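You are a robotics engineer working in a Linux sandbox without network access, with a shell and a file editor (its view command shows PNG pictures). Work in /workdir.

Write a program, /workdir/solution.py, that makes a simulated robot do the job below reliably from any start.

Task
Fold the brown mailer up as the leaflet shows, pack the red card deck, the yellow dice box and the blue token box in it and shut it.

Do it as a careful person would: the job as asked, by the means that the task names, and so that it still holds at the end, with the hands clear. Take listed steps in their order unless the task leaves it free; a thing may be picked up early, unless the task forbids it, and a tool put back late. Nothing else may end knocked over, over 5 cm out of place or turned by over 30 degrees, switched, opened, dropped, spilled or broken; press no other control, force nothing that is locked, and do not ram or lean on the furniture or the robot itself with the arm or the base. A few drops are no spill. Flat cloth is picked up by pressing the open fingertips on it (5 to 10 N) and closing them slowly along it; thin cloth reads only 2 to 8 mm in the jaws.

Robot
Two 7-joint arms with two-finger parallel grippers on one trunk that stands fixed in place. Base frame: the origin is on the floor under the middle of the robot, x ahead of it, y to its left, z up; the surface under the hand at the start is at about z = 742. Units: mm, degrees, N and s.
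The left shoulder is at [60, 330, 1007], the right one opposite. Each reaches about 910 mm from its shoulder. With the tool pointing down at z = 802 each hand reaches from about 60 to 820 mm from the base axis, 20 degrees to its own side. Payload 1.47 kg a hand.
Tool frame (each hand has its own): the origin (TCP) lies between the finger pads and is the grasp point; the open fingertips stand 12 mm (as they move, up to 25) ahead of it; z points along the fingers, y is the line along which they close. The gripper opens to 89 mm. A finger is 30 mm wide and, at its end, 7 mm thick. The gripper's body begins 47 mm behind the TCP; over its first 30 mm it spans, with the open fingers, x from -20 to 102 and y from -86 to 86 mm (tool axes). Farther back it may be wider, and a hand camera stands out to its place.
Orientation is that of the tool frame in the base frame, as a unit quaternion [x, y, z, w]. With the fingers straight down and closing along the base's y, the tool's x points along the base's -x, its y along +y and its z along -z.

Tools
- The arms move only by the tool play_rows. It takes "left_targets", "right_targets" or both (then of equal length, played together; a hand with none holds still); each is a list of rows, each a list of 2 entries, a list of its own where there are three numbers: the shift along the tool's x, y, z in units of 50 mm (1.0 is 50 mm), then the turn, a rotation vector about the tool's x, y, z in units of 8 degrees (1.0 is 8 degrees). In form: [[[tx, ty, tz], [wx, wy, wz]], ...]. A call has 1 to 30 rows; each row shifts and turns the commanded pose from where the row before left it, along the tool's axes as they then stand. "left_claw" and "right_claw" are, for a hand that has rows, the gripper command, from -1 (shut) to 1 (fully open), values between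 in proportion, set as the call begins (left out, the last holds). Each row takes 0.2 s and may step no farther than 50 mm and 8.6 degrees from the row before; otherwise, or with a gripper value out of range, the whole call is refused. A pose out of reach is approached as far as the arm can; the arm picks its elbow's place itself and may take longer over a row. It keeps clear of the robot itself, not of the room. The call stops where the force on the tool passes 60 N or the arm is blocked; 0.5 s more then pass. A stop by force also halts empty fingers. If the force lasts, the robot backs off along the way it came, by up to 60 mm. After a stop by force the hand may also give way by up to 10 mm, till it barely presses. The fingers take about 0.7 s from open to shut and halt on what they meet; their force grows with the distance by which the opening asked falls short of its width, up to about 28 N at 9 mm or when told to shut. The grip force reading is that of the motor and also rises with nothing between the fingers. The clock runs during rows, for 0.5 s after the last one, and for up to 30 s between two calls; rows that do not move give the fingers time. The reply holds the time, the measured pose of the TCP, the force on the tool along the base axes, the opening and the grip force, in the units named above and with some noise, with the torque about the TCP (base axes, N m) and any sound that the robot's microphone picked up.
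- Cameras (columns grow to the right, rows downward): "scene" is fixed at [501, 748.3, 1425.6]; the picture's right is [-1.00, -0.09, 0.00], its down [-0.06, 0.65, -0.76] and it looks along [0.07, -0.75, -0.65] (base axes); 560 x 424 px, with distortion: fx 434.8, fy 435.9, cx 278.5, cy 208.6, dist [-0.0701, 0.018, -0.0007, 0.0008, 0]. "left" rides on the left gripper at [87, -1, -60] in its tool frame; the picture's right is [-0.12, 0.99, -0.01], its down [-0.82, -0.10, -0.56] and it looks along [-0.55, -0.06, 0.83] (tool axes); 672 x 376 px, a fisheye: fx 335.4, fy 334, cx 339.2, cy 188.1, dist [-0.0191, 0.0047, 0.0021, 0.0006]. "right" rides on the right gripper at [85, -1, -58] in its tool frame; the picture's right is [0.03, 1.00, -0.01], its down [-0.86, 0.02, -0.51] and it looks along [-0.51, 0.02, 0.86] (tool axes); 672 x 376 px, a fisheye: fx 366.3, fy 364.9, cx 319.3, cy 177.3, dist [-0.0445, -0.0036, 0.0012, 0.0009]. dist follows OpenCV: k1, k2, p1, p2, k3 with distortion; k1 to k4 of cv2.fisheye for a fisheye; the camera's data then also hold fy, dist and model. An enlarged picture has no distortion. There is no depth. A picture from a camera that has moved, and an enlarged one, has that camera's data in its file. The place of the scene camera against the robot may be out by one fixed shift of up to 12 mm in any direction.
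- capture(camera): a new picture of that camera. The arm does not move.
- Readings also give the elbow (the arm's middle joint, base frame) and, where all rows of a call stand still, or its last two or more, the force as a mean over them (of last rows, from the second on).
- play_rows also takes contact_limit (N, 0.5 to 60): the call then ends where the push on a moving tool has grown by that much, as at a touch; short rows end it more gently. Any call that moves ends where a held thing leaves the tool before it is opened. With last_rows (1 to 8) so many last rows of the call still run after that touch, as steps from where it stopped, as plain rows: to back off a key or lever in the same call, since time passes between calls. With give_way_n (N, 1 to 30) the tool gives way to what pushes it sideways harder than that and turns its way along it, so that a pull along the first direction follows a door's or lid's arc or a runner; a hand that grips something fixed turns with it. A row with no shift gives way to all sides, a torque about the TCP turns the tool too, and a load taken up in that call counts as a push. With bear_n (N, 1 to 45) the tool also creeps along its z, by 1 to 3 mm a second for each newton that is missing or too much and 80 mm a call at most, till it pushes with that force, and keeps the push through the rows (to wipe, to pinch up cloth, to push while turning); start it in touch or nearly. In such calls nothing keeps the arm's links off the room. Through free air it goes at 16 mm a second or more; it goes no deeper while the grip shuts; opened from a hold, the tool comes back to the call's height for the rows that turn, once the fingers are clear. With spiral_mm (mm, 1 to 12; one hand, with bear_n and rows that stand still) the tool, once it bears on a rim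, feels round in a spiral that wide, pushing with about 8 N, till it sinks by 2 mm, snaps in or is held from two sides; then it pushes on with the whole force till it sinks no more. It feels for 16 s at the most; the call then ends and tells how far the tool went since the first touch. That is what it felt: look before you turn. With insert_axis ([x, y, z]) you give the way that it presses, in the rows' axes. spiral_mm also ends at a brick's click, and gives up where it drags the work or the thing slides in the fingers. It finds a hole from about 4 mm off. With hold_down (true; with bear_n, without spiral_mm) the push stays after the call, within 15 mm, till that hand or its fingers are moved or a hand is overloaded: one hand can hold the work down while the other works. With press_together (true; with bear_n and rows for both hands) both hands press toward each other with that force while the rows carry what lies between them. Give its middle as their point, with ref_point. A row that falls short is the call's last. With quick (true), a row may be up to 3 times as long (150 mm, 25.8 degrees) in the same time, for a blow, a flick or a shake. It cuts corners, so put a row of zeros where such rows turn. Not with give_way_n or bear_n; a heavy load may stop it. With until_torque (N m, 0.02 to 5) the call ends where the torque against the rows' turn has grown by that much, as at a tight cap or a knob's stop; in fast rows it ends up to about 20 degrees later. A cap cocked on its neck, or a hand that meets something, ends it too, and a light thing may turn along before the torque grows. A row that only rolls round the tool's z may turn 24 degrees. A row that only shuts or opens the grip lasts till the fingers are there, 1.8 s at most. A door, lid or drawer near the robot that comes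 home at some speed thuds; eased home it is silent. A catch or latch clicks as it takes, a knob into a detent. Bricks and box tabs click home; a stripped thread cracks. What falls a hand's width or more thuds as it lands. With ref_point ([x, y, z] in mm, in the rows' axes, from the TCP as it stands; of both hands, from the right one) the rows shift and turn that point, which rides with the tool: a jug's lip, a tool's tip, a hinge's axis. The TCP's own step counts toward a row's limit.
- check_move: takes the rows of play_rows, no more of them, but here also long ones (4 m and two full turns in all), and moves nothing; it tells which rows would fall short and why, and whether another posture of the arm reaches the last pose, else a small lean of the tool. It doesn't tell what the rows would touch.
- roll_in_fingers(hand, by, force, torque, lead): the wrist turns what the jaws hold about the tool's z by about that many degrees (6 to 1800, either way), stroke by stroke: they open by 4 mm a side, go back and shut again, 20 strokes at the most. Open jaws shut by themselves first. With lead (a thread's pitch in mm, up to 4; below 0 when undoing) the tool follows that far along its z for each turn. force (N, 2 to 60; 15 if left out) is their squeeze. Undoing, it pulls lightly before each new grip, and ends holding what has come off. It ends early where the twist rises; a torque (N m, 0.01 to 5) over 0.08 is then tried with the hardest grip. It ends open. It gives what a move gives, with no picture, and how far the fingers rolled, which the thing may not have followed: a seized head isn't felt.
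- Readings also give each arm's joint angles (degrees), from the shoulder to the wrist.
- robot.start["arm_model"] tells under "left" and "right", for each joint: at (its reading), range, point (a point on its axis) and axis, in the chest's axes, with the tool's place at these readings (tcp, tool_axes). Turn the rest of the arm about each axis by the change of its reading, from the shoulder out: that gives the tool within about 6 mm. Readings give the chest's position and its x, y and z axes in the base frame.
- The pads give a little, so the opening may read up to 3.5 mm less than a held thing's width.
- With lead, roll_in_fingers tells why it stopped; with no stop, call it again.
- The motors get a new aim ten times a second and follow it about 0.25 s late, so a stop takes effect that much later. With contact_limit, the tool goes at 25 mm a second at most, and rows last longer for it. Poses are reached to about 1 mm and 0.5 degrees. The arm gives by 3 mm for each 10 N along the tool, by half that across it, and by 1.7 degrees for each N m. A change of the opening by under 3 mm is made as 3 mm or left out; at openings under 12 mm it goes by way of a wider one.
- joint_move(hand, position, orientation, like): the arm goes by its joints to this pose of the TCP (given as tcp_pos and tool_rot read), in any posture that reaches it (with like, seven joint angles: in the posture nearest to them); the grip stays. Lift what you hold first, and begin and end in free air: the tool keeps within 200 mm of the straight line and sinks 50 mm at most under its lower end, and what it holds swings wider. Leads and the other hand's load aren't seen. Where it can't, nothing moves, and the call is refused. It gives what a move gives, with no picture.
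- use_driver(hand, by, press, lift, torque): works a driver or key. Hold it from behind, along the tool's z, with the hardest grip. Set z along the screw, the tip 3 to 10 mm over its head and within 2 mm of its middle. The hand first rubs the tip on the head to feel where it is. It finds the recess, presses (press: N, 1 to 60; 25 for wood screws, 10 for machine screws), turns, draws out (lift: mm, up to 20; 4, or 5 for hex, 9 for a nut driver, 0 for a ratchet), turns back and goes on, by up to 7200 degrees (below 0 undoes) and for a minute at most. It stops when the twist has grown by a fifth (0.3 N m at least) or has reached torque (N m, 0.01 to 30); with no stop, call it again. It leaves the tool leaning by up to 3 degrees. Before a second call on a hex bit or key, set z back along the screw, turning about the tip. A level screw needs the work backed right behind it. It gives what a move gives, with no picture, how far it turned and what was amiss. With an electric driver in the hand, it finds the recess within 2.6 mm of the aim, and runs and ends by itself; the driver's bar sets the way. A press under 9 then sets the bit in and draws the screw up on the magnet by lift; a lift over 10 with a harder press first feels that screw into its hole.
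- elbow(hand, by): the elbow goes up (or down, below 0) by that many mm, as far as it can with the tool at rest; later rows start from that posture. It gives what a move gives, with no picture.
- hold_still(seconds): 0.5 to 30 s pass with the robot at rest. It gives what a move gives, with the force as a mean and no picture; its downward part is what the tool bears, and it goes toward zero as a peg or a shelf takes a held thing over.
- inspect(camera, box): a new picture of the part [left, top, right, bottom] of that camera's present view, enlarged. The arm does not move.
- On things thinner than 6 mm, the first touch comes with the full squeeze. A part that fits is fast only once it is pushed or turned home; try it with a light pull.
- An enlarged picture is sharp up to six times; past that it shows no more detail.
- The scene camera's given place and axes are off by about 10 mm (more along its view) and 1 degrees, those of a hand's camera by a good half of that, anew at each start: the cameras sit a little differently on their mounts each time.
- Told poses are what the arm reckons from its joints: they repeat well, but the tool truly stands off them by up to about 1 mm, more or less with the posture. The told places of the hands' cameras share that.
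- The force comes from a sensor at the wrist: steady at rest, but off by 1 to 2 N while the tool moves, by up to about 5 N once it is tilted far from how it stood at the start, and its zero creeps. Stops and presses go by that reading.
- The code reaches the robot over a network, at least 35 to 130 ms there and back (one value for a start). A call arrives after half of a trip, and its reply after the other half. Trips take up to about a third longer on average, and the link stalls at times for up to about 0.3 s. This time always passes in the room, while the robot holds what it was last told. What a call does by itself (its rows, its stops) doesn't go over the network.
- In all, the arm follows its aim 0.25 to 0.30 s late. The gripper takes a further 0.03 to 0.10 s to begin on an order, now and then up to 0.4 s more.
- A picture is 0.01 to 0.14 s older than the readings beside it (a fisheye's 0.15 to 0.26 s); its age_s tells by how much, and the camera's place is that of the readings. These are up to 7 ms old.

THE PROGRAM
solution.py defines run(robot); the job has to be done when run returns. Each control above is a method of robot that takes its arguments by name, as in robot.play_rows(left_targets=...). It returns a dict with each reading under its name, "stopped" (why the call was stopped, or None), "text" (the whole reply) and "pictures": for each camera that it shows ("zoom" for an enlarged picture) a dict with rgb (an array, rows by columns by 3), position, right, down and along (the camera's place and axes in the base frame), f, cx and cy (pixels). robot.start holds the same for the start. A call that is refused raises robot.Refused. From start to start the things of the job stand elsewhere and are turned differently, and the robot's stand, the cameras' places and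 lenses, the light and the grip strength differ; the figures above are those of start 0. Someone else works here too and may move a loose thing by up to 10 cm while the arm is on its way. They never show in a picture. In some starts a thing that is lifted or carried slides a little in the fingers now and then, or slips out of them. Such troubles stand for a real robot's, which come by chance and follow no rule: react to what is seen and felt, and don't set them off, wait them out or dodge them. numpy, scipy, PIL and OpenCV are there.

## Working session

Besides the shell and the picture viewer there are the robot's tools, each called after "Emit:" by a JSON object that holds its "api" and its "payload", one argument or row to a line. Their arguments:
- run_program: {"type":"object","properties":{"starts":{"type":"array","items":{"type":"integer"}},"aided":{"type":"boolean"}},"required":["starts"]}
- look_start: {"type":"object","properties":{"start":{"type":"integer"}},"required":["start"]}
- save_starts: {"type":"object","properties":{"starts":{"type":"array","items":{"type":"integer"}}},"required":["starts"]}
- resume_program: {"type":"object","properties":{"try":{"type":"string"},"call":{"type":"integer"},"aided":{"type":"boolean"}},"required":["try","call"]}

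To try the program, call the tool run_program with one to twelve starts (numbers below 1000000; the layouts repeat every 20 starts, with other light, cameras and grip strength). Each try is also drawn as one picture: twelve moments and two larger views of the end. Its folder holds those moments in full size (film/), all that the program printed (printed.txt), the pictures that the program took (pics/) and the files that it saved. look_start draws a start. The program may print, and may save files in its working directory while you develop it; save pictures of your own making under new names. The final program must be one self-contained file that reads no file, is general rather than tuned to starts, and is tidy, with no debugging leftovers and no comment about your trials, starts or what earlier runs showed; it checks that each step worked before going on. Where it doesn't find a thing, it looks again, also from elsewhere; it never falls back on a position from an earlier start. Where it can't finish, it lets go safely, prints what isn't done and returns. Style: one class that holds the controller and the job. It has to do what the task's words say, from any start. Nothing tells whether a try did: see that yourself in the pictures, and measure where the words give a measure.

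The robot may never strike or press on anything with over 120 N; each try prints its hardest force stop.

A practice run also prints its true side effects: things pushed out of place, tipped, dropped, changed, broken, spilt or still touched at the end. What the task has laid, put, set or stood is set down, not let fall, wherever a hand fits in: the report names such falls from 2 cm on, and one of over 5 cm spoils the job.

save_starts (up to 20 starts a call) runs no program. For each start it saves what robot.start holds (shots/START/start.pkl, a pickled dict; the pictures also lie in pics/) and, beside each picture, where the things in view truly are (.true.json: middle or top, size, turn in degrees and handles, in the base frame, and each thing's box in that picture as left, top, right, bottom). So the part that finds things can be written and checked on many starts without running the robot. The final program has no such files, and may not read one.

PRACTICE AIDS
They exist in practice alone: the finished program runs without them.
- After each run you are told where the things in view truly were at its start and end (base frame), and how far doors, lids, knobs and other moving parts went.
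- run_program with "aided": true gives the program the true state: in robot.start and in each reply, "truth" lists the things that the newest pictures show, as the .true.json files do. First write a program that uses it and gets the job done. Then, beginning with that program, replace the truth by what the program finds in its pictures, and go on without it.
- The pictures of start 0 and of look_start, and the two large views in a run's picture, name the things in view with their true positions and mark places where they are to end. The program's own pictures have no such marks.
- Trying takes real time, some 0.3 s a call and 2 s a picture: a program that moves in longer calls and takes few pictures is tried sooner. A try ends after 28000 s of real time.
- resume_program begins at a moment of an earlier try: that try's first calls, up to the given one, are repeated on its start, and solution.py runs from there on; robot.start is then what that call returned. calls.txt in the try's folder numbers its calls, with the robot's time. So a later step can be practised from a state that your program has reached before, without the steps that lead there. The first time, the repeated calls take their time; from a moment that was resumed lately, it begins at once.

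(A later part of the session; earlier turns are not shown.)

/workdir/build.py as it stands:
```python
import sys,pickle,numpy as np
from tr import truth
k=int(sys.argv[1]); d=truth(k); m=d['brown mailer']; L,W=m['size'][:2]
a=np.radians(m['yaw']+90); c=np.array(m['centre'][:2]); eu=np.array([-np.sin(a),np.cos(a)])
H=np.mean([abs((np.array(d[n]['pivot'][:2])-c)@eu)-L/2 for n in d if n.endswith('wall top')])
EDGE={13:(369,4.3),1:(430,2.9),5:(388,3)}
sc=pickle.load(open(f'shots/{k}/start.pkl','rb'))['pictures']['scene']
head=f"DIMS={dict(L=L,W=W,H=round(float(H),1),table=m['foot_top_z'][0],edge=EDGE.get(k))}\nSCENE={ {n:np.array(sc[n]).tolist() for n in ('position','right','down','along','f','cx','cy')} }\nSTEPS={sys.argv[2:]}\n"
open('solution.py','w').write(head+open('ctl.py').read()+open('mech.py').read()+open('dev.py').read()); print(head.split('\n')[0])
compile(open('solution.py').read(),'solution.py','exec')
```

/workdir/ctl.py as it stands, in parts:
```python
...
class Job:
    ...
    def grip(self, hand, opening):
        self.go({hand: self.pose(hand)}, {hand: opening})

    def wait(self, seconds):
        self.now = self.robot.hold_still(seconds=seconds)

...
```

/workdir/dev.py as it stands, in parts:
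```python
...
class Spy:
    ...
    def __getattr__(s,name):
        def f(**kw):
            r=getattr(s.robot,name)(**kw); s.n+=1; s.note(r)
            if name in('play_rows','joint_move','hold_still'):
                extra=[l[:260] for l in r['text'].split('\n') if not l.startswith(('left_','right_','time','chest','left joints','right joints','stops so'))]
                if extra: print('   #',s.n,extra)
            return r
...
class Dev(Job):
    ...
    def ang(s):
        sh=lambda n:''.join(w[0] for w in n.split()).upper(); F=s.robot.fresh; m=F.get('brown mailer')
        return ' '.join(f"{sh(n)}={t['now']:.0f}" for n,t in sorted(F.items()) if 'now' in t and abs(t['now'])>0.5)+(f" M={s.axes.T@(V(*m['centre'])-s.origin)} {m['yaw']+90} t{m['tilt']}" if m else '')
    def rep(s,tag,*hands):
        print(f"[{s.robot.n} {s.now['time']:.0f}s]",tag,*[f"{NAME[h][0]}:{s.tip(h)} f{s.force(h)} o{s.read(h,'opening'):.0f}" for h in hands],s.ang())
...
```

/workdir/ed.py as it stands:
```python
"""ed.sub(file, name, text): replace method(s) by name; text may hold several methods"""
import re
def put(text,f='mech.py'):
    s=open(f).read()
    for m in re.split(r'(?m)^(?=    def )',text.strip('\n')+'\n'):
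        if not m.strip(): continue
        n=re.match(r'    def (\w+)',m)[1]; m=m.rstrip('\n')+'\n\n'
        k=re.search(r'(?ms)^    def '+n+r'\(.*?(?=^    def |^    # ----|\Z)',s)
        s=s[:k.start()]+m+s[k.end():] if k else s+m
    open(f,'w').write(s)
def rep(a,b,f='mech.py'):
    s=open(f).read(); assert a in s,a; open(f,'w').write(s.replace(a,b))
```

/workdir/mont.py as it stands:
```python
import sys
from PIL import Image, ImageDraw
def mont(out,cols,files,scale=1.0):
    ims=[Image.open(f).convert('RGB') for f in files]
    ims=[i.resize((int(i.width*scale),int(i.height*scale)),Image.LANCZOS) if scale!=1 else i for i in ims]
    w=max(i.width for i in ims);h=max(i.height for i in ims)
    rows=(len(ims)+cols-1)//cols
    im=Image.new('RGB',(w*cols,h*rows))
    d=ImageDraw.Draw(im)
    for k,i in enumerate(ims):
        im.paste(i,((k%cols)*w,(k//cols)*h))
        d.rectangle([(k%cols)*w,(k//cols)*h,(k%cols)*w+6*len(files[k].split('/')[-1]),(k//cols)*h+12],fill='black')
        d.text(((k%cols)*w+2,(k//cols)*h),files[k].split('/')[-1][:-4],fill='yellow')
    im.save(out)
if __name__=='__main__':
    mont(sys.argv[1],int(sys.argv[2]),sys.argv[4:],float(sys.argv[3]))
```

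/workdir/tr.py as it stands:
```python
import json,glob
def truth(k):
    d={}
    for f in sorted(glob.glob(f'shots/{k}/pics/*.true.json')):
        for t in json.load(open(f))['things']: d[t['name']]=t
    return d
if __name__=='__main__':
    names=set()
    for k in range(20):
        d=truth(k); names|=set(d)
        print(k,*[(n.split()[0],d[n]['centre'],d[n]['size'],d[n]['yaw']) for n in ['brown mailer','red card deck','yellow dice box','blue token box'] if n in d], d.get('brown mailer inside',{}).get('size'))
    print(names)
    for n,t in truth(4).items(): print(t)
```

```bash
cd /workdir && grep -v "^== \(retire\|look\|let_go\)" runs/034_start13/printed.txt | sed 's/ \(LBE\|LFE\|LIW\|LOW\|LWT\)=90//g' | cut -c1-220 | head -62; python3 mont.py v/a.png 3 0.75 $(ls runs/034_start13/film/* | tail -9)
```

```text
== side_wall(-1) after call 0
[3 279s] down r:[  -4.6 -236.6   14.9] f[ 0.4  0.7 -1.2] o0 l:[-56.   51.7  45.1] f[0.1 0.4 0.6] o3 BW=88 FW=90 LLW=1 RIW=5 ROW=11 RWT=6 M=[ 1. -1.  1.] 0.0 t0
[4 282s] 85 r:[  -4.6 -126.9  122.4] f[ 0.  -0.4 -0.5] o0 l:[-56.2  52.   45.1] f[-0.2  1.   0.1] o3 FW=90 RFE=89 RIW=6 ROW=82 RWT=7 M=[1. 0. 1.] 0.0 t0
== nudge(-1) after call 5
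[7 290s] nudge r:[  49.9 -127.3  154.2] f[1.9 0.6 0.7] o0 BW=91 FW=91 LLW=1 L=8 RIW=1 RLW=6 M=[-1. -2.  2.] -1.0 t1
[9 293s] nudged r:[  92.4 -205.9  154.3] f[-0.3  0.1  0.2] o0 BW=91 FW=91 LLW=1 L=2 RIW=1 RLW=2 M=[ 0. -1.  1.] 0.0 t0
== roll(-1) after call 9
[13 302s] b120 r:[ -5.6 -98.5  54.1] f[-1.   0.4  2.7] o54 FW=90 RBE=90 RFE=90 RIW=12 RLW=7 ROW=90 RWT=99 M=[1. 0. 2.] 0.0 t0
[16 306s] o32 r:[ -4.8 -93.3  13.3] f[ 0.3 -1.3  2. ] o32 FW=90 RBE=90 RFE=90 RIW=58 ROW=90 RWT=98 M=[0. 0. 1.] 0.0 t0
[17 307s] o20 r:[ -5.4 -98.8  13.7] f[0.5 0.7 2.4] o24 FW=90 RBE=89 RFE=90 RIW=76 ROW=89 RWT=89 M=[ 0. -1.  1.] 0.0 t0
[18 308s] o0 r:[  -5.5 -101.8   14.5] f[0.5 2.6 2.8] o19 FW=90 RBE=89 RFE=90 RIW=92 ROW=89 RWT=78 M=[ 0. -2.  1.] 0.0 t0
[20 311s] off r:[  -5.2 -104.3   88.1] f[ 0.1  0.4 -0.1] o30 FW=90 RBE=90 RFE=90 RIW=98 RLW=7 ROW=89 RWT=74 M=[ 0. -1.  1.] 0.0 t0
[23 319s] seated r:[   0.7 -100.6   69.7] f[-1.9 -3.2 14.4] o0 FW=90 RBE=90 RFE=90 RIW=97 RLW=7 ROW=90 RWT=74 M=[1. 0. 1.] 0.0 t0
[24 320s] free r:[ -20.2 -102.1  122.1] f[ 0.   0.3 -0.4] o0 FW=90 RFE=89 RIW=58 RLW=7 ROW=52 RWT=55 M=[ 1. -1.  1.] 0.0 t0
== s.robot.capture(camera='scene') after call 28
== pack(-1,item(s,'red card deck'),3) after call 29
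[31 335s] grasp r:[  33.9 -315.4    1.2] f[0.5 0.2 0.1] o60 LLW=1 RBE=87 RFE=89 RIW=58 RLW=7 ROW=51 RWT=55 M=[0. 0. 1.] 0.0 t0
   # 33 ["stopped in row 3 (right hand): the force on the tool changed by as much as was asked; the commanded pose now lies on the row's line, as far along as the tool got"]
[33 342s] set r:[3.6 0.5 4.4] f[-0.2  0.3 -0.4] o60 BW=88 FW=90 RBE=87 RFE=89 RIW=58 M=[0. 0. 1.] 0.0 t0
== pack(-1,item(s,'blue token box'),20) after call 36
[38 354s] grasp r:[ 226.2 -211.4    3.4] f[ 0.3  0.1 -0. ] o47 LLW=1 RBE=87 RIW=58 RLW=7 ROW=51 RWT=55 M=[0. 0. 1.] 0.0 t0
   # 41 ["stopped in row 3 (right hand): the force on the tool changed by as much as was asked; the commanded pose now lies on the row's line, as far along as the tool got"]
[41 364s] set r:[ 2.8  0.6 23.4] f[0.4 0.4 0.2] o47 BW=88 FW=90 RBE=87 RFE=89 RIW=58 M=[0. 0. 1.] 0.0 t0
== pack(1,item(s,'yellow dice box'),37) after call 44
[46 375s] grasp l:[ 71.9 453.6   4.2] f[-0.4 -0.2  0.5] o38 BW=88 FW=90 LLW=1 RBE=87 RFE=89 RIW=58 RLW=7 ROW=51 RWT=55 TF=1 M=[0. 0. 1.] 0.0 t0
   # 48 ["stopped in row 3 (left hand): the force on the tool changed by as much as was asked; the commanded pose now lies on the row's line, as far along as the tool got"]
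[48 383s] set l:[ 2.4 -0.8 40.7] f[-0.3  0.4  1. ] o38 BW=88 FW=90 RBE=87 RFE=89 RIW=58 M=[0. 0. 1.] 0.0 t0
== hold_front(1) after call 51
[53 393s] pinched l:[-57.6  53.5  45.1] f[-0.3  0.1  0.1] o3 BW=88 FW=90 LLW=1 RFE=89 RIW=58 M=[-1.  0.  1.] 0.0 t0
== wing(-1) after call 53
[56 401s] b30 r:[  64.9 -133.7  123.3] f[ 1.9  1.4 -0.5] o54 FW=91 RBE=88 RIW=59 RLW=30 ROW=51 RWT=58 M=[-2.  0.  2.] 0.0 t0
[57 403s] b80 r:[  42.1 -104.4  123.4] f[ 1.6  1.2 -1. ] o54 FW=91 RBE=88 RIW=59 RLW=76 ROW=52 RWT=59 M=[-1.  0.  2.] 0.0 t0
[58 404s] b115 r:[ 44.5 -77.5 123.5] f[ 1.1  0.7 -0.4] o54 FW=90 L=2 RBE=88 RIW=59 RLW=115 RWT=59 M=[-1.  1.  2.] 0.0 t0
[59 405s] b132 r:[ 42.4 -68.9 123.3] f[ 0.8  0.7 -0.3] o36 FW=90 L=2 RBE=87 RIW=59 RLW=130 RWT=59 M=[0. 1. 2.] 1.0 t0
[60 406s] b148 r:[ 46.5 -61.6 123.3] f[ 0.1  0.9 -0.3] o27 FW=90 RBE=88 RIW=59 RLW=144 RWT=59 M=[1. 1. 2.] 1.0 t0
[61 408s] b162 r:[ 51.6 -57.2 123.6] f[-0.1  0.3 -0.2] o17 FW=90 RBE=87 RIW=59 RLW=159 RWT=59 M=[1. 1. 2.] 1.0 t0
[64 415s] free r:[  41.3 -163.3  124. ] f[ 0.1  2.8 -0.2] o54 FW=90 RBE=87 RIW=59 RLW=94 ROW=52 RWT=58 M=[0. 0. 1.] 0.0 t0
== hold_front(-1) after call 69
[71 429s] pinched r:[-59.6 -51.9  46.2] f[-2.   1.6 15.3] o34 BW=90 FW=91 L=-1 RBE=98 RFE=96 RIW=75 RLW=101 ROW=54 RWT=44 M=[-13.  10.   1.] 2.0 t0
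== wing(1) after call 71
[73 435s] b30 l:[ 64.  133.4 124. ] f[1.7 1.2 0.2] o54 FW=91 LLW=26 RBE=98 RFE=96 RIW=75 RLW=101 ROW=55 RWT=44 M=[-13.  10.   1.] 1.0 t0
[74 437s] b80 l:[ 42.  103.5 123.8] f[ 0.3  2.3 -0.1] o54 FW=91 LLW=89 RBE=99 RFE=96 RIW=75 RLW=101 ROW=55 RWT=44 M=[-12.   9.   1.] 1.0 t0
[75 439s] b115 l:[ 44.2  77.2 123.9] f[-0.7  3.  -0.1] o56 FW=91 LLW=137 RBE=100 RFE=97 RIW=75 RLW=102 ROW=55 RWT=43 M=[-10.   9.   1.] 0.0 t0
[76 440s] b132 l:[ 42.   67.4 124.6] f[-0.8  1.7  0.4] o37 FW=91 LLW=147 L=-2 RBE=100 RFE=97 RIW=75 ROW=55 RWT=43 M=[-8.  7.  1.] -1.0 t0
[77 441s] b148 l:[ 46.   59.4 124.1] f[-1.9  0.3  0.3] o28 FW=91 LLW=156 L=-2 RBE=100 RFE=97 RIW=75 RLW=101 ROW=55 RWT=43 M=[-8.  7.  1.] -1.0 t0
[78 442s] b162 l:[ 51.6  55.6 124. ] f[-1.4  0.8  0.1] o16 FW=91 LLW=170 L=-3 RBE=100 RFE=97 RIW=75 RLW=101 ROW=55 RWT=43 M=[-8.  7.  1.] -1.0 t0
[81 450s] free l:[ 41.2 162.5 124. ] f[-0.3 -0.7  0.3] o54 FW=91 LLW=99 RBE=100 RFE=97 RIW=75 RLW=101 ROW=55 RWT=43 M=[-8.  7.  1.] -1.0 t0
== steady(-1) after call 84
== tuck(1) after call 86
[88 471s] at flap l:[ 57.   76.1 201.7] f[-0.5 -0.5  0.5] o70 FW=91 LLW=99 L=-1 RBE=87 RFE=88 RIW=61 RLW=93 ROW=50 RWT=58 TF=1 M=[0. 0. 1.] 1.0 t0
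   joints [-19.9  30.2  18.8 116.8  82.5  83.6  35. ] [ -72.2   98.4   81.9  129.7  -68.2   48.6 -136.1]
[89 472s] pinched l:[ 57.5  76.1 202.1] f[-0.5 -0.5  0.3] o3 FW=91 LLW=99 RBE=87 RFE=88 RIW=61 RLW=93 ROW=50 RWT=58 M=[0. 0. 1.] 1.0 t0
[90 476s] (20, 80) l:[  0.6  77.2 173.5] f[ 0.9  2.3 14.3] o3 r:[  -3.4 -100.2   71.5] f[-0.9  2.8 15.8] o0 LLW=99 L=16 RBE=98 RFE=100 RIW=104 RLW=98 ROW=55 RWT=15 TF=81 M=[-2.  1.  1.] 2.0 t0
   # 91 ['stopped in row 5 (left hand): the force on the tool passed its limit at 79 N (the readings are from after the stop); the commanded pose is now the measured one']
[91 478s] (40, 107) l:[-11.6  73.6 175.2] f[-2.   0.  10.9] o4 r:[  -7.7 -100.5   77.6] f[-2.   1.   3.6] o0 LLW=100 L=18 RBE=114 RFE=118 RIW=103 RLW=105 ROW=56 RWT=15 TF=86 M=[ 4.  -1.1  7. ] 0.0 t6
   # 92 ['stopped in row 4 (left hand): the force on the tool passed its limit at 87 N (the readings are from after the stop); the commanded pose is now the measured one']
[92 479s] (55, 107) l:[-19.7  72.2 177.1] f[-2.   1.7 10.3] o4 r:[  -7.7 -102.    85.1] f[0.  1.3 5.4] o0 LLW=101 L=19 RBE=126 RFE=130 RIW=101 RLW=109 ROW=57 RWT=18 TF=86 M=[16.9 -4.3 15. ] -2.0 t14
   # 93 ['stopped in row 4 (left hand): the force on the tool passed its limit at 80 N (the readings are from after the stop); the commanded pose is now the measured one']
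[93 480s] (62, 106) l:[-29.9  70.4 175.7] f[-1.4  0.   8. ] o3 r:[  -5.6 -104.8   93.1] f[0.  0.  6.8] o0 LLW=101 L=19 RBE=137 RFE=140 RIW=95 RLW=113 ROW=57 RWT=24 TF=86 M=[ 35.8 -10.6  25. ] -4.0 t25
[94 482s] (68, 103) l:[-49.5  77.4  86.2] f[-0.9 -0.6  0.7] o3 r:[  -6.4 -103.7   88.7] f[0.9 1.5 0. ] o0 LLW=99 L=10 RBE=87 RFE=89 RIW=79 RLW=93 ROW=54 RWT=39 TF=66 M=[132.   -1.3  77. ] 0.0 t95
== shut(-1) after call 96
[97 484s] loose r:[  -6.8 -128.8  103.3] f[0.7 1.1 0.1] o0 l:[-49.2  77.6  86.3] f[-1.  -0.4  0.6] o3 LLW=99 L=10 RBE=87 RFE=89 RIW=79 RLW=92 ROW=54 RWT=39 TF=66 M=[132.   -1.3  77. ] 0.0 t95
```

View /workdir/v/a.png

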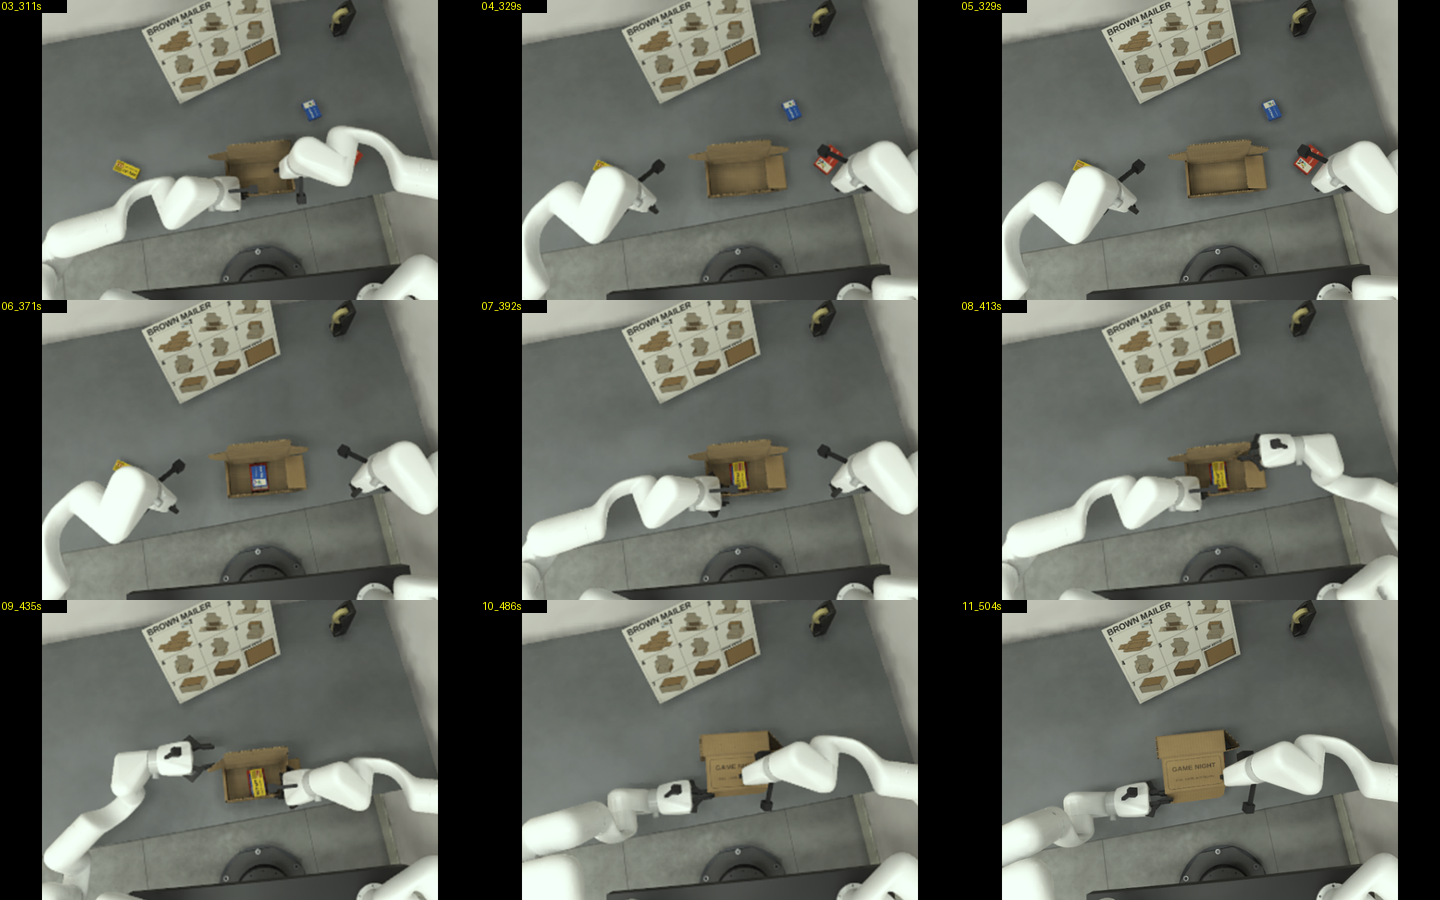

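```bash
cd /workdir && cat runs/032_start13/printed.txt | cut -c1-220 | tail -22; grep -n "def roll(" -A22 runs/032_start13/solution.py;  cat runs/030_start13/printed.txt | cut -c1-220 | tail -12
```

```text
== look after call 0
== s.go({1: [s.side_arc(1,a) for s,a in zip([s]*9,span(85,38,8))]}) after call 0
== nudge(1) after call 1
[3 222s] nudge l:[ 49.  126.1 154. ] f[0.7 0.  1.2] o0 BW=92 FW=92 LIW=1 LLW=5 L=6 RBE=87 RFE=89 TF=1 M=[-1.  1.  3.] 0.0 t2
[5 226s] nudged l:[ 92.2 205.4 155. ] f[-0.3 -0.   0.3] o0 BW=89 FW=90 LIW=1 LLW=2 LWT=1 L=1 RBE=87 RFE=89 M=[0. 0. 1.] 0.0 t0
== roll(1) after call 5
[9 232s] b40 l:[ -4.9 114.3  94.9] f[-0.3  2.4  0.7] o54 FW=90 LBE=90 LFE=90 LIW=13 LLW=2 LOW=90 LWT=30 L=1 RBE=87 RFE=89 M=[ 1. -1.  1.] -1.0 t0
[10 234s] b90 l:[-5.3 98.  71.8] f[-0.3  1.3  2.3] o54 FW=90 LBE=90 LFE=90 LIW=12 LLW=2 LOW=90 LWT=70 L=1 RBE=87 RFE=89 M=[0. 0. 1.] -1.0 t0
[11 236s] b120 l:[-5.2 97.5 53.2] f[-0.1  0.8  3.2] o54 BW=88 FW=90 LBE=90 LFE=90 LIW=12 LLW=2 LOW=90 LWT=99 RBE=87 RFE=89 M=[0. 0. 1.] -1.0 t0
[12 237s] b135 l:[-5.4 96.2 47.2] f[-0.6 -0.1  4.6] o44 BW=88 FW=90 LBE=90 LFE=90 LIW=28 LLW=2 LOW=90 LWT=100 RBE=87 RFE=89 M=[-0.  1.  1.] -1.0 t0
[13 239s] b150 l:[-5.5 98.7 40.1] f[-0.4 -0.8  5. ] o37 BW=88 FW=90 LBE=90 LFE=90 LIW=50 LLW=2 LOW=90 LWT=100 RBE=87 RFE=89 M=[-0.  1.  1.] -1.0 t0
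[14 240s] b160 l:[ -5.2 100.8  35.5] f[ 0.1 -0.7  3.2] o30 BW=88 FW=90 LBE=90 LFE=90 LIW=55 LLW=2 LOW=90 LWT=99 RBE=87 RFE=89 M=[-0.  1.  1.] -1.0 t0
[15 242s] o30 l:[-4.9 94.5  9.9] f[0.6 1.6 3.7] o30 BW=88 FW=90 LBE=90 LFE=90 LIW=62 LLW=2 LOW=90 LWT=98 RBE=87 RFE=89 M=[0. 0. 1.] -1.0 t0
[16 244s] o22 l:[-5.  97.4 10.3] f[-0.3  0.8  3.9] o25 BW=88 FW=90 LBE=89 LFE=90 LIW=76 LLW=2 LOW=89 LWT=89 RBE=87 RFE=89 M=[0. 0. 1.] -1.0 t0
[17 245s] o16 l:[ -5.3 100.2  10.4] f[-0.1 -0.5  3.5] o21 BW=88 FW=90 LBE=89 LFE=90 LIW=90 LLW=2 LOW=89 LWT=80 RBE=87 RFE=89 M=[-0.  1.  1.] 0.0 t0
[18 247s] o12 l:[ -5.1 102.5  10.4] f[ 0.1 -1.2  3.4] o16 BW=88 FW=90 LBE=90 LFE=90 LIW=101 LLW=2 LOW=90 LWT=72 RBE=87 RFE=89 M=[-0.  1.  1.] 0.0 t0
[19 248s] o0 l:[ -4.8 105.1  10.5] f[1.2 1.6 3.6] o9 BW=87 FW=90 LBE=90 LFE=90 LIW=109 LLW=1 LOW=90 LWT=72 RBE=87 RFE=89 M=[0. 0. 1.] -1.0 t0
== grip(1,30) after call 20
== s.rep('open',1) after call 21
[21 249s] open l:[ -5.  104.    9.4] f[0.2 0.6 0.9] o30 BW=87 FW=90 LBE=90 LFE=90 LIW=99 LLW=1 LOW=90 LWT=80 RBE=87 RFE=89 M=[0. 0. 1.] 0.0 t0
354:    def roll(self, hand):
355-        other = -hand
356-        p, R = self.side_arc(hand, 38)
357-        self.move({hand: [(p + V(0, hand * 40, 50), R), (p + V(0, hand * 35, 0), R)]})
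358-        self.go({hand: [self.side_arc(hand, a) for a in span(38, 85, 8)]})
359-        self.move({hand: [self.shifted(hand, V(0, hand * 65, -10)), self.roll_arc(hand, -40, 54)]}, {hand: 54})
360-        for b0, b1 in ((-10, 40), (50, 90), (100, 120)):
361-            self.go({hand: [self.roll_arc(hand, b, 54) for b in span(b0, b1, 10)]}, still=2)
362-            self.rep(f'b{b1}', hand)
363-        for b, opening in ((135, 44), (150, 36), (160, 30)):
364-            self.go({hand: self.roll_arc(hand, b, opening)}, {hand: opening}, still=2)
365-            self.rep(f'b{b}', hand)
366-        R = aim(-Z, -X)
367-        for opening in (30, 22, 16, 12, 0):
368-            self.go({hand: (V(-5, hand * (self.L / 2 + 1.5 - max(opening, 9.5) / 2), 10), R)}, {hand: opening}, step=8, still=2)
369-            self.rep(f'o{opening}', hand)
370-        self.shot(hand)
371-
372-    def overfold(self, hand, arc, start):
373-        """Push a long wall over, press it down as far as it goes, and let the crease set."""
374-        self.go({hand: [arc(a) for a in span(start, 150, 7)]})
375-        self.rep('150', hand)
376-        self.bear(hand, 30, arc(160)[0] - arc(155)[0])
right_elbow: [250.1, -528.0, 1122.0]
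left joints allow a turn about the tool's z of: [60.0, -360.0]
chest position: [0.0, 0.0, 1006.8]
chest axes: [[1.0, 0.0, 0.0], [0.0, 1.0, 0.0], [0.0, 0.0, 1.0]]
== shot(1) after call 3
== grip(1,30) after call 4
== s.move({1:s.shifted(1,V(0,-5,90))}) after call 5
== s.rep('free',1) after call 6
[6 235s] free l:[ -5.6  99.4 104.3] f[-0.3  0.5  0.6] o30 FW=90 LBE=86 LFE=90 LIW=67 LOW=51 LWT=36 RBE=87 RFE=89 M=[-1. -0.  1.] -1.0 t0
== shot(1) after call 6
== s.move({-1:s.shifted(-1,V(0,0,0))}) after call 7
== shot(-1) after call 8
```

```bash
cd /workdir && python3 - <<'E'
from ed import *
rep('''            self.rep(f'o{opening}', hand)
        self.grip(hand, 30)
''','''            self.rep(f'o{opening}', hand)
        self.wait(2)
        self.rep('shut', hand)
        self.grip(hand, 30)
''')
rep('''if 'now' in t and abs(t['now'])>0.5)''','''if 'now' in t and abs(t['now'])>0.5 and (abs(t['now']-90)>1.5 or 'lid' in n or 'flap' in n or 'top' in n))''','dev.py')
rep('''extra=[l[:260] for''','''extra=[l[:110] for''','dev.py')
E
python3 build.py 13 look "s.go({-1: (V(-5, -(s.L / 2 + 1.5 - 4.75), s.H - 54), aim(-Z,-X))}, {-1: 0}, step=8, still=2)" "rep('o0',-1)" "wait(1)" "rep('o0',-1)" "wait(1)" "rep('o0',-1)" "grip(-1,30)" "seat(-1)" "retire(-1)" "let_go(1)" "retire(1)" "s.robot.capture(camera='scene')" look "pack(-1,item(s,'red card deck'),3)" "pack(-1,item(s,'blue token box'),20)" "pack(1,item(s,'yellow dice box'),37)" look "hold_front(1)" "wing(-1)" "retire(-1)" "let_go(1)" "retire(1)" look "hold_front(-1)" "wing(1)" "let_go(-1)" "retire(-1)" look "steady(-1)" "tuck(1)" "shut(-1)"
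```

```text
DIMS={'L': 216.0, 'W': 115.0, 'H': 66.9, 'table': 734.0, 'edge': (369, 4.3)}
```

Emit:
{"api": "resume_program", "payload": {
  "try": "034_start13",
  "call": 131,
  "aided": true
}}

```text
start 13: the program ran to its end; ended at 505 s after 90 calls; force stops 0; side effects: order flap is still touched; picture: runs/035_start13/film.png
truly, at the start (base frame, mm): brown mailer middle [457.0, 5.0, 735.0], turned -78.0 degrees; red card deck middle [532.0, -316.0, 742.0], turned 134.0 degrees; brown mailer inside top [461.0, 6.0, 737.0], turned -78.0 degrees; yellow dice box middle [571.0, 452.0, 742.0], turned 62.0 degrees; blue token box middle [725.0, -213.0, 742.0], turned 17.0 degrees; brown mailer left inner wall middle [412.0, 214.0, 735.0], turned to 0.0 degrees (shut 90.0, open 0.0); brown mailer left wall top middle [420.0, 179.0, 735.0], turned to 0.0 degrees (shut 90.0, open 0.0); brown mailer left outer wall middle [427.0, 143.0, 735.0], turned to -0.0 degrees (shut 90.0, open 0.0); brown mailer left back ear middle [517.0, 151.0, 735.0], turned to 0.0 degrees (shut 90.0, open 0.0); brown mailer left front ear middle [342.0, 113.0, 735.0], turned to -0.0 degrees (shut 90.0, open 0.0); brown mailer right front ear middle [397.0, -141.0, 735.0], turned to -0.0 degrees (shut 90.0, open 0.0); brown mailer right inner wall middle [502.0, -205.0, 735.0], turned to 0.0 degrees (shut 90.0, open 0.0); brown mailer right wall top middle [494.0, -170.0, 735.0], turned to 0.0 degrees (shut 90.0, open 0.0); brown mailer left lid wing middle [608.0, 161.0, 735.0], turned to 0.0 degrees (shut 90.0, open 0.0); brown mailer right outer wall middle [487.0, -134.0, 735.0], turned to -0.0 degrees (shut 90.0, open 0.0); brown mailer back wall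 middle [546.0, 24.0, 735.0], turned to -0.0 degrees (shut 90.0, open 0.0)
truly, at the end (base frame, mm): brown mailer middle [532.0, 57.0, 756.0], turned -95.0 degrees; red card deck middle [523.0, 59.0, 763.0], turned 174.0 degrees; brown mailer inside top [535.0, 57.0, 758.0], turned -95.0 degrees; brown mailer left lid wing middle [513.0, 155.0, 815.0], turned to 92.4 degrees (shut 90.0, open 0.0); brown mailer left wall top middle [518.0, 164.0, 818.0], turned to 89.8 degrees (shut 90.0, open 0.0); brown mailer left front ear middle [500.0, 165.0, 774.0], turned to 89.5 degrees (shut 90.0, open 0.0); brown mailer left inner wall middle [529.0, 159.0, 787.0], turned to 89.6 degrees (shut 90.0, open 0.0); brown mailer left outer wall middle [530.0, 166.0, 787.0], turned to 89.6 degrees (shut 90.0, open 0.0); brown mailer tuck flap middle [436.0, 66.0, 814.0], turned to 64.7 degrees (shut 90.0, open 0.0); brown mailer right wall top middle [498.0, -45.0, 818.0], turned to 88.9 degrees (shut 90.0, open 0.0); brown mailer right lid wing middle [495.0, -37.0, 815.0], turned to 89.1 degrees (shut 90.0, open 0.0); brown mailer front wall middle [466.0, 63.0, 766.0], turned to 89.9 degrees (shut 90.0, open 0.0); brown mailer lid middle [504.0, 60.0, 839.0], turned to 66.5 degrees (shut 90.0, open 0.0); brown mailer right inner wall middle [510.0, -43.0, 787.0], turned to 90.5 degrees (shut 90.0, open 0.0); brown mailer right outer wall middle [510.0, -50.0, 787.0], turned to 89.6 degrees (shut 90.0, open 0.0); brown mailer right back ear middle [540.0, -49.0, 796.0], turned to 89.5 degrees (shut 90.0, open 0.0)
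truly, parts that move: brown mailer left inner wall turns from 90 (shut) to 0 (open) degrees: 0 at the start, 0 to 89.9 on the way, 89.6 at the end; brown mailer left wall top turns from 90 (shut) to 0 (open) degrees: 0 at the start, 0 to 89.8 on the way, 89.8 at the end; brown mailer left outer wall turns from 90 (shut) to 0 (open) degrees: -0 at the start, -0 to 89.6 on the way, 89.6 at the end; brown mailer left back ear turns from 90 (shut) to 0 (open) degrees: 0 at the start, 0 to 89.5 on the way, 89.5 at the end; brown mailer left front ear turns from 90 (shut) to 0 (open) degrees: -0 at the start, -0 to 89.5 on the way, 89.5 at the end; brown mailer right front ear turns from 90 (shut) to 0 (open) degrees: -0 at the start, -0 to 90.1 on the way, 89.5 at the end; brown mailer right inner wall turns from 90 (shut) to 0 (open) degrees: 0 at the start, 0 to 108.8 on the way, 90.5 at the end; brown mailer right wall top turns from 90 (shut) to 0 (open) degrees: 0 at the start, -0.2 to 99.7 on the way, 88.9 at the end
f[-0.3  2.6  0.6] o16 LLW=162 LWT=90 RWT=89 M=[ 1. -2.  1.] -1.0 t0
[65 452s] free l:[ 41.1 162.8 124.3] f[-0.2 -0.2  0.2] o54 LLW=95 LWT=90 RLW=94 RWT=89 M=[1. 0. 1.] 0.0 t0
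== let_go(-1) after call 65
== retire(-1) after call 67
== look after call 68
== steady(-1) after call 68
== tuck(1) after call 70
[72 472s] at flap l:[ 57.4  75.8 201.9] f[-0.6 -0.4  0.2] o70 LLW=95 LWT=90 L=-1 RLW=76 RWT=89 TF=1 M=[0. 0. 1.] 3.0 t0
   joints [ -9.8  28.8   8.8 117.3  88.2  85.8  34.2] [ -71.4   99.6   83.6  126.   -65.2   52.5 -140.5]
[73 473s] pinched l:[ 56.6  76.3 201.5] f[-0.2 -0.3  0.5] o3 LLW=95 LWT=90 RLW=76 RWT=89 TF=-1 M=[0. 0. 1.] 3.0 t0
[74 477s] (20, 80) l:[  1.5  78.2 175.1] f[ 2.8  1.3 16.5] o3 r:[  -4.2 -101.5   70.6] f[-3.4  0.  15.7] o0 LLW=95 LWT=89 L=18 RLW=78 RWT=89 TF=81 M=[-2.9  1.2  2. ] 4.0 t1
[75 480s] (40, 107) l:[-32.   76.3 127.4] f[-4.9 -1.8 -3.5] o4 r:[   1.1 -104.6   72. ] f[ 3.5 -0.6 16.1] o0 LLW=95 LWT=89 RLW=89 RWT=89 M=[16.3  5.2 12. ] -2.0 t5
[76 481s] (55, 107) l:[-42.1  77.5 106.6] f[-3.   0.4 -2.8] o4 r:[  -0.3 -103.9   73.7] f[ 0.6 -1.3 16.6] o0 LLW=95 LWT=89 RLW=89 RWT=89 M=[15.4  7.2 16. ] -1.0 t7
[77 482s] (62, 106) l:[-44.2  80.4  99.3] f[-1.9  6.1  0.4] o4 r:[  -2.6 -102.8   79.6] f[-3.7 -1.2 21.6] o0 LLW=94 LWT=89 RLW=89 RWT=89 M=[20.3  4.9 18. ] -1.0 t10
[78 484s] (68, 103) l:[-46.6  81.   92.7] f[-1.2  8.9  5. ] o4 r:[  -3.7 -102.4   83. ] f[-4.1 -1.7 18.6] o0 LLW=94 LWT=89 RLW=89 RWT=89 M=[22.2  3.8 18. ] -1.0 t13
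== shut(-1) after call 80
[81 485s] loose r:[  -3.5 -127.6   89.2] f[0.9 1.2 0. ] o0 l:[-50.2  75.9  89.8] f[-1.4 -1.2  2.7] o4 LLW=94 LWT=89 RLW=89 RWT=89 M=[27.  -1.4 23. ] 0.0 t18
[82 487s] on lid r:[-19.5 -19.9 108.4] f[0.5 0.3 0.1] o0 l:[-50.5  76.4  89. ] f[-1.6 -0.1  2.7] o4 LLW=94 LWT=89 L=70 RLW=89 RWT=89 TF=81 M=[27.  -1.4 23. ] 0.0 t18
[83 488s] open r:[-19.5 -20.2 108.6] f[0.7 0.4 0.2] o0 l:[-50.1  77.   88.1] f[-0.6  0.3  0.7] o14 LLW=92 LWT=90 L=67 RLW=89 RWT=89 TF=66 M=[30.7 -5.6 18. ] -2.0 t17
[84 490s] out r:[-19.4 -20.2 108.6] f[0.9 0.3 0.6] o0 l:[-50.5 147.1  88.5] f[-1.   0.1  0.4] o14 LLW=92 LWT=89 RLW=89 RWT=89 M=[29.3 62.6 18. ] -2.0 t17
[85 492s] 86 r:[-22.1 -19.9 100.2] f[ 4.2 -4.7 30.7] o0 LLW=92 LWT=90 RLW=89 RWT=89 M=[28.4 64.6 21. ] -3.0 t17
[87 500s] pressed r:[-25.6 -20.3 101. ] f[ 3.9 -0.4 11.4] o0 LLW=92 LWT=90 RLW=89 RWT=89 M=[28.4 63.6 23. ] -4.0 t18
[89 505s] free r:[-28.9 -19.5 172.3] f[ 0.7  0.3 -0.3] o0 LLW=92 LWT=90 L=66 RLW=89 RWT=89 TF=65 M=[30.1 58.5 22. ] -5.0 t21
```

```bash
cd /workdir && grep -v "^== " runs/035_start13/printed.txt | cut -c1-200 | grep -v "grasp\|set \|stopped in row 3" | head -30; python3 mont.py v/a.png 3 0.75 $(ls runs/035_start13/film/* | tail -4) $(ls runs/035_start13/pics/*.png | tail -3)
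```

```text
[1 308s] o0 r:[  -5.5 -102.2   14.2] f[0.8 4.4 3.3] o18 LWT=90 RIW=94 RLW=7 RWT=77 M=[ 0. -2.  1.] 0.0 t0
[2 310s] o0 r:[  -5.5 -102.6   14.2] f[0.9 3.9 3.6] o18 LWT=90 RIW=96 RLW=7 RWT=75 M=[ 0. -2.  1.] 0.0 t0
[3 311s] o0 r:[  -4.4 -104.9   14.3] f[0.8 1.6 4.1] o10 LWT=90 RIW=109 RLW=7 RWT=71 M=[1. 0. 1.] 0.0 t0
[5 314s] off r:[  -5.2 -104.3   87. ] f[-0.4  0.2 -0.5] o30 LWT=90 RIW=100 RLW=7 RWT=79 M=[1. 0. 1.] 0.0 t0
   # 7 ['heard: click, click']
[8 322s] seated r:[   1.  -100.6   68.2] f[-2.2 -3.5 14.5] o0 LWT=90 RLW=7 RWT=89 M=[1. 1. 1.] 0.0 t0
[9 324s] free r:[ -19.8 -101.6  120.6] f[ 0.2  0.  -0.4] o0 LWT=90 RLW=7 RWT=89 M=[0. 0. 1.] 0.0 t0
   # 18 ['stopped in row 4 (right hand): the force on the tool changed by as much as was asked; the commanded pose now l']
   # 26 ['stopped in row 4 (right hand): the force on the tool changed by as much as was asked; the commanded pose now l']
   # 33 ['stopped in row 4 (left hand): the force on the tool changed by as much as was asked; the commanded pose now li']
[38 397s] pinched l:[-57.2  53.1  44.8] f[-0.4  0.2  0.1] o3 LLW=1 LWT=90 RWT=89 M=[0. 0. 1.] 0.0 t0
[40 404s] b30 r:[  63.8 -132.7  124. ] f[ 1.8  1.9 -0.5] o54 LLW=1 LWT=90 RLW=31 RWT=89 M=[-1. -1.  2.] 0.0 t0
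[41 406s] b80 r:[  41.5 -103.8  123.7] f[ 1.1  0.8 -0.9] o55 LWT=90 RLW=77 RWT=89 M=[-1.  0.  2.] 0.0 t1
[42 407s] b115 r:[ 44.3 -77.6 123.8] f[ 0.9  0.6 -0.5] o55 LWT=90 L=2 RLW=116 RWT=89 M=[0. 0. 2.] 0.0 t0
[43 408s] b132 r:[ 41.4 -67.9 123.6] f[0.2 0.8 0.1] o37 LWT=90 L=1 RLW=131 RWT=89 M=[0. 1. 1.] 1.0 t0
[44 409s] b148 r:[ 47.  -60.7 124. ] f[0.1 1.4 0. ] o27 LWT=90 RLW=145 RWT=89 M=[0. 1. 1.] 1.0 t0
[45 410s] b162 r:[ 52.  -57.8 123.9] f[ 0.9  0.  -0.1] o15 LWT=90 RLW=161 RWT=89 M=[0. 1. 1.] 1.0 t0
[48 418s] free r:[  41.3 -163.2  124.5] f[0.2 2.9 0.2] o54 LWT=90 RLW=95 RWT=89 M=[0. 0. 1.] 0.0 t0
[55 431s] pinched r:[-57.1 -53.   45.7] f[ 0.4  0.7 -0.4] o3 RLW=95 RWT=89 M=[0. 0. 1.] 0.0 t0
[57 437s] b30 l:[ 64.3 132.7 123.6] f[ 1.3  0.1 -0. ] o54 LLW=30 LWT=90 RLW=94 RWT=89 M=[-1.  1.  1.] 1.0 t0
[58 439s] b80 l:[ 41.8 103.4 123.5] f[ 0.5  1.5 -0.3] o54 LLW=77 LWT=90 RWT=89 M=[1. 0. 1.] 0.0 t0
[59 441s] b115 l:[ 44.8  77.5 123.8] f[ 0.  2. -0.] o54 LLW=116 LWT=90 RWT=89 M=[ 1. -1.  1.] 0.0 t0
[60 442s] b132 l:[ 41.8  67.7 124.4] f[-0.3  1.3  0.6] o37 LLW=132 LWT=90 L=2 RWT=89 M=[ 1. -1.  1.] 0.0 t0
[61 443s] b148 l:[ 47.1  60.8 123.9] f[-0.6  2.3  1. ] o26 LLW=147 LWT=90 RWT=89 M=[ 2. -1.  1.] -1.0 t0
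[62 444s] b162 l:[ 51.3  56.9 123.6] f[-0.3  2.6  0.6] o16 LLW=162 LWT=90 RWT=89 M=[ 1. -2.  1.] -1.0 t0
[65 452s] free l:[ 41.1 162.8 124.3] f[-0.2 -0.2  0.2] o54 LLW=95 LWT=90 RLW=94 RWT=89 M=[1. 0. 1.] 0.0 t0
[72 472s] at flap l:[ 57.4  75.8 201.9] f[-0.6 -0.4  0.2] o70 LLW=95 LWT=90 L=-1 RLW=76 RWT=89 TF=1 M=[0. 0. 1.] 3.0 t0
   joints [ -9.8  28.8   8.8 117.3  88.2  85.8  34.2] [ -71.4   99.6   83.6  126.   -65.2   52.5 -140.5]
[73 473s] pinched l:[ 56.6  76.3 201.5] f[-0.2 -0.3  0.5] o3 LLW=95 LWT=90 RLW=76 RWT=89 TF=-1 M=[0. 0. 1.] 3.0 t0
[74 477s] (20, 80) l:[  1.5  78.2 175.1] f[ 2.8  1.3 16.5] o3 r:[  -4.2 -101.5   70.6] f[-3.4  0.  15.7] o0 LLW=95 LWT=89 L=18 RLW=78 RWT=89 TF=81 M=[-2.9  1.2  2. ] 4.0 t1
```

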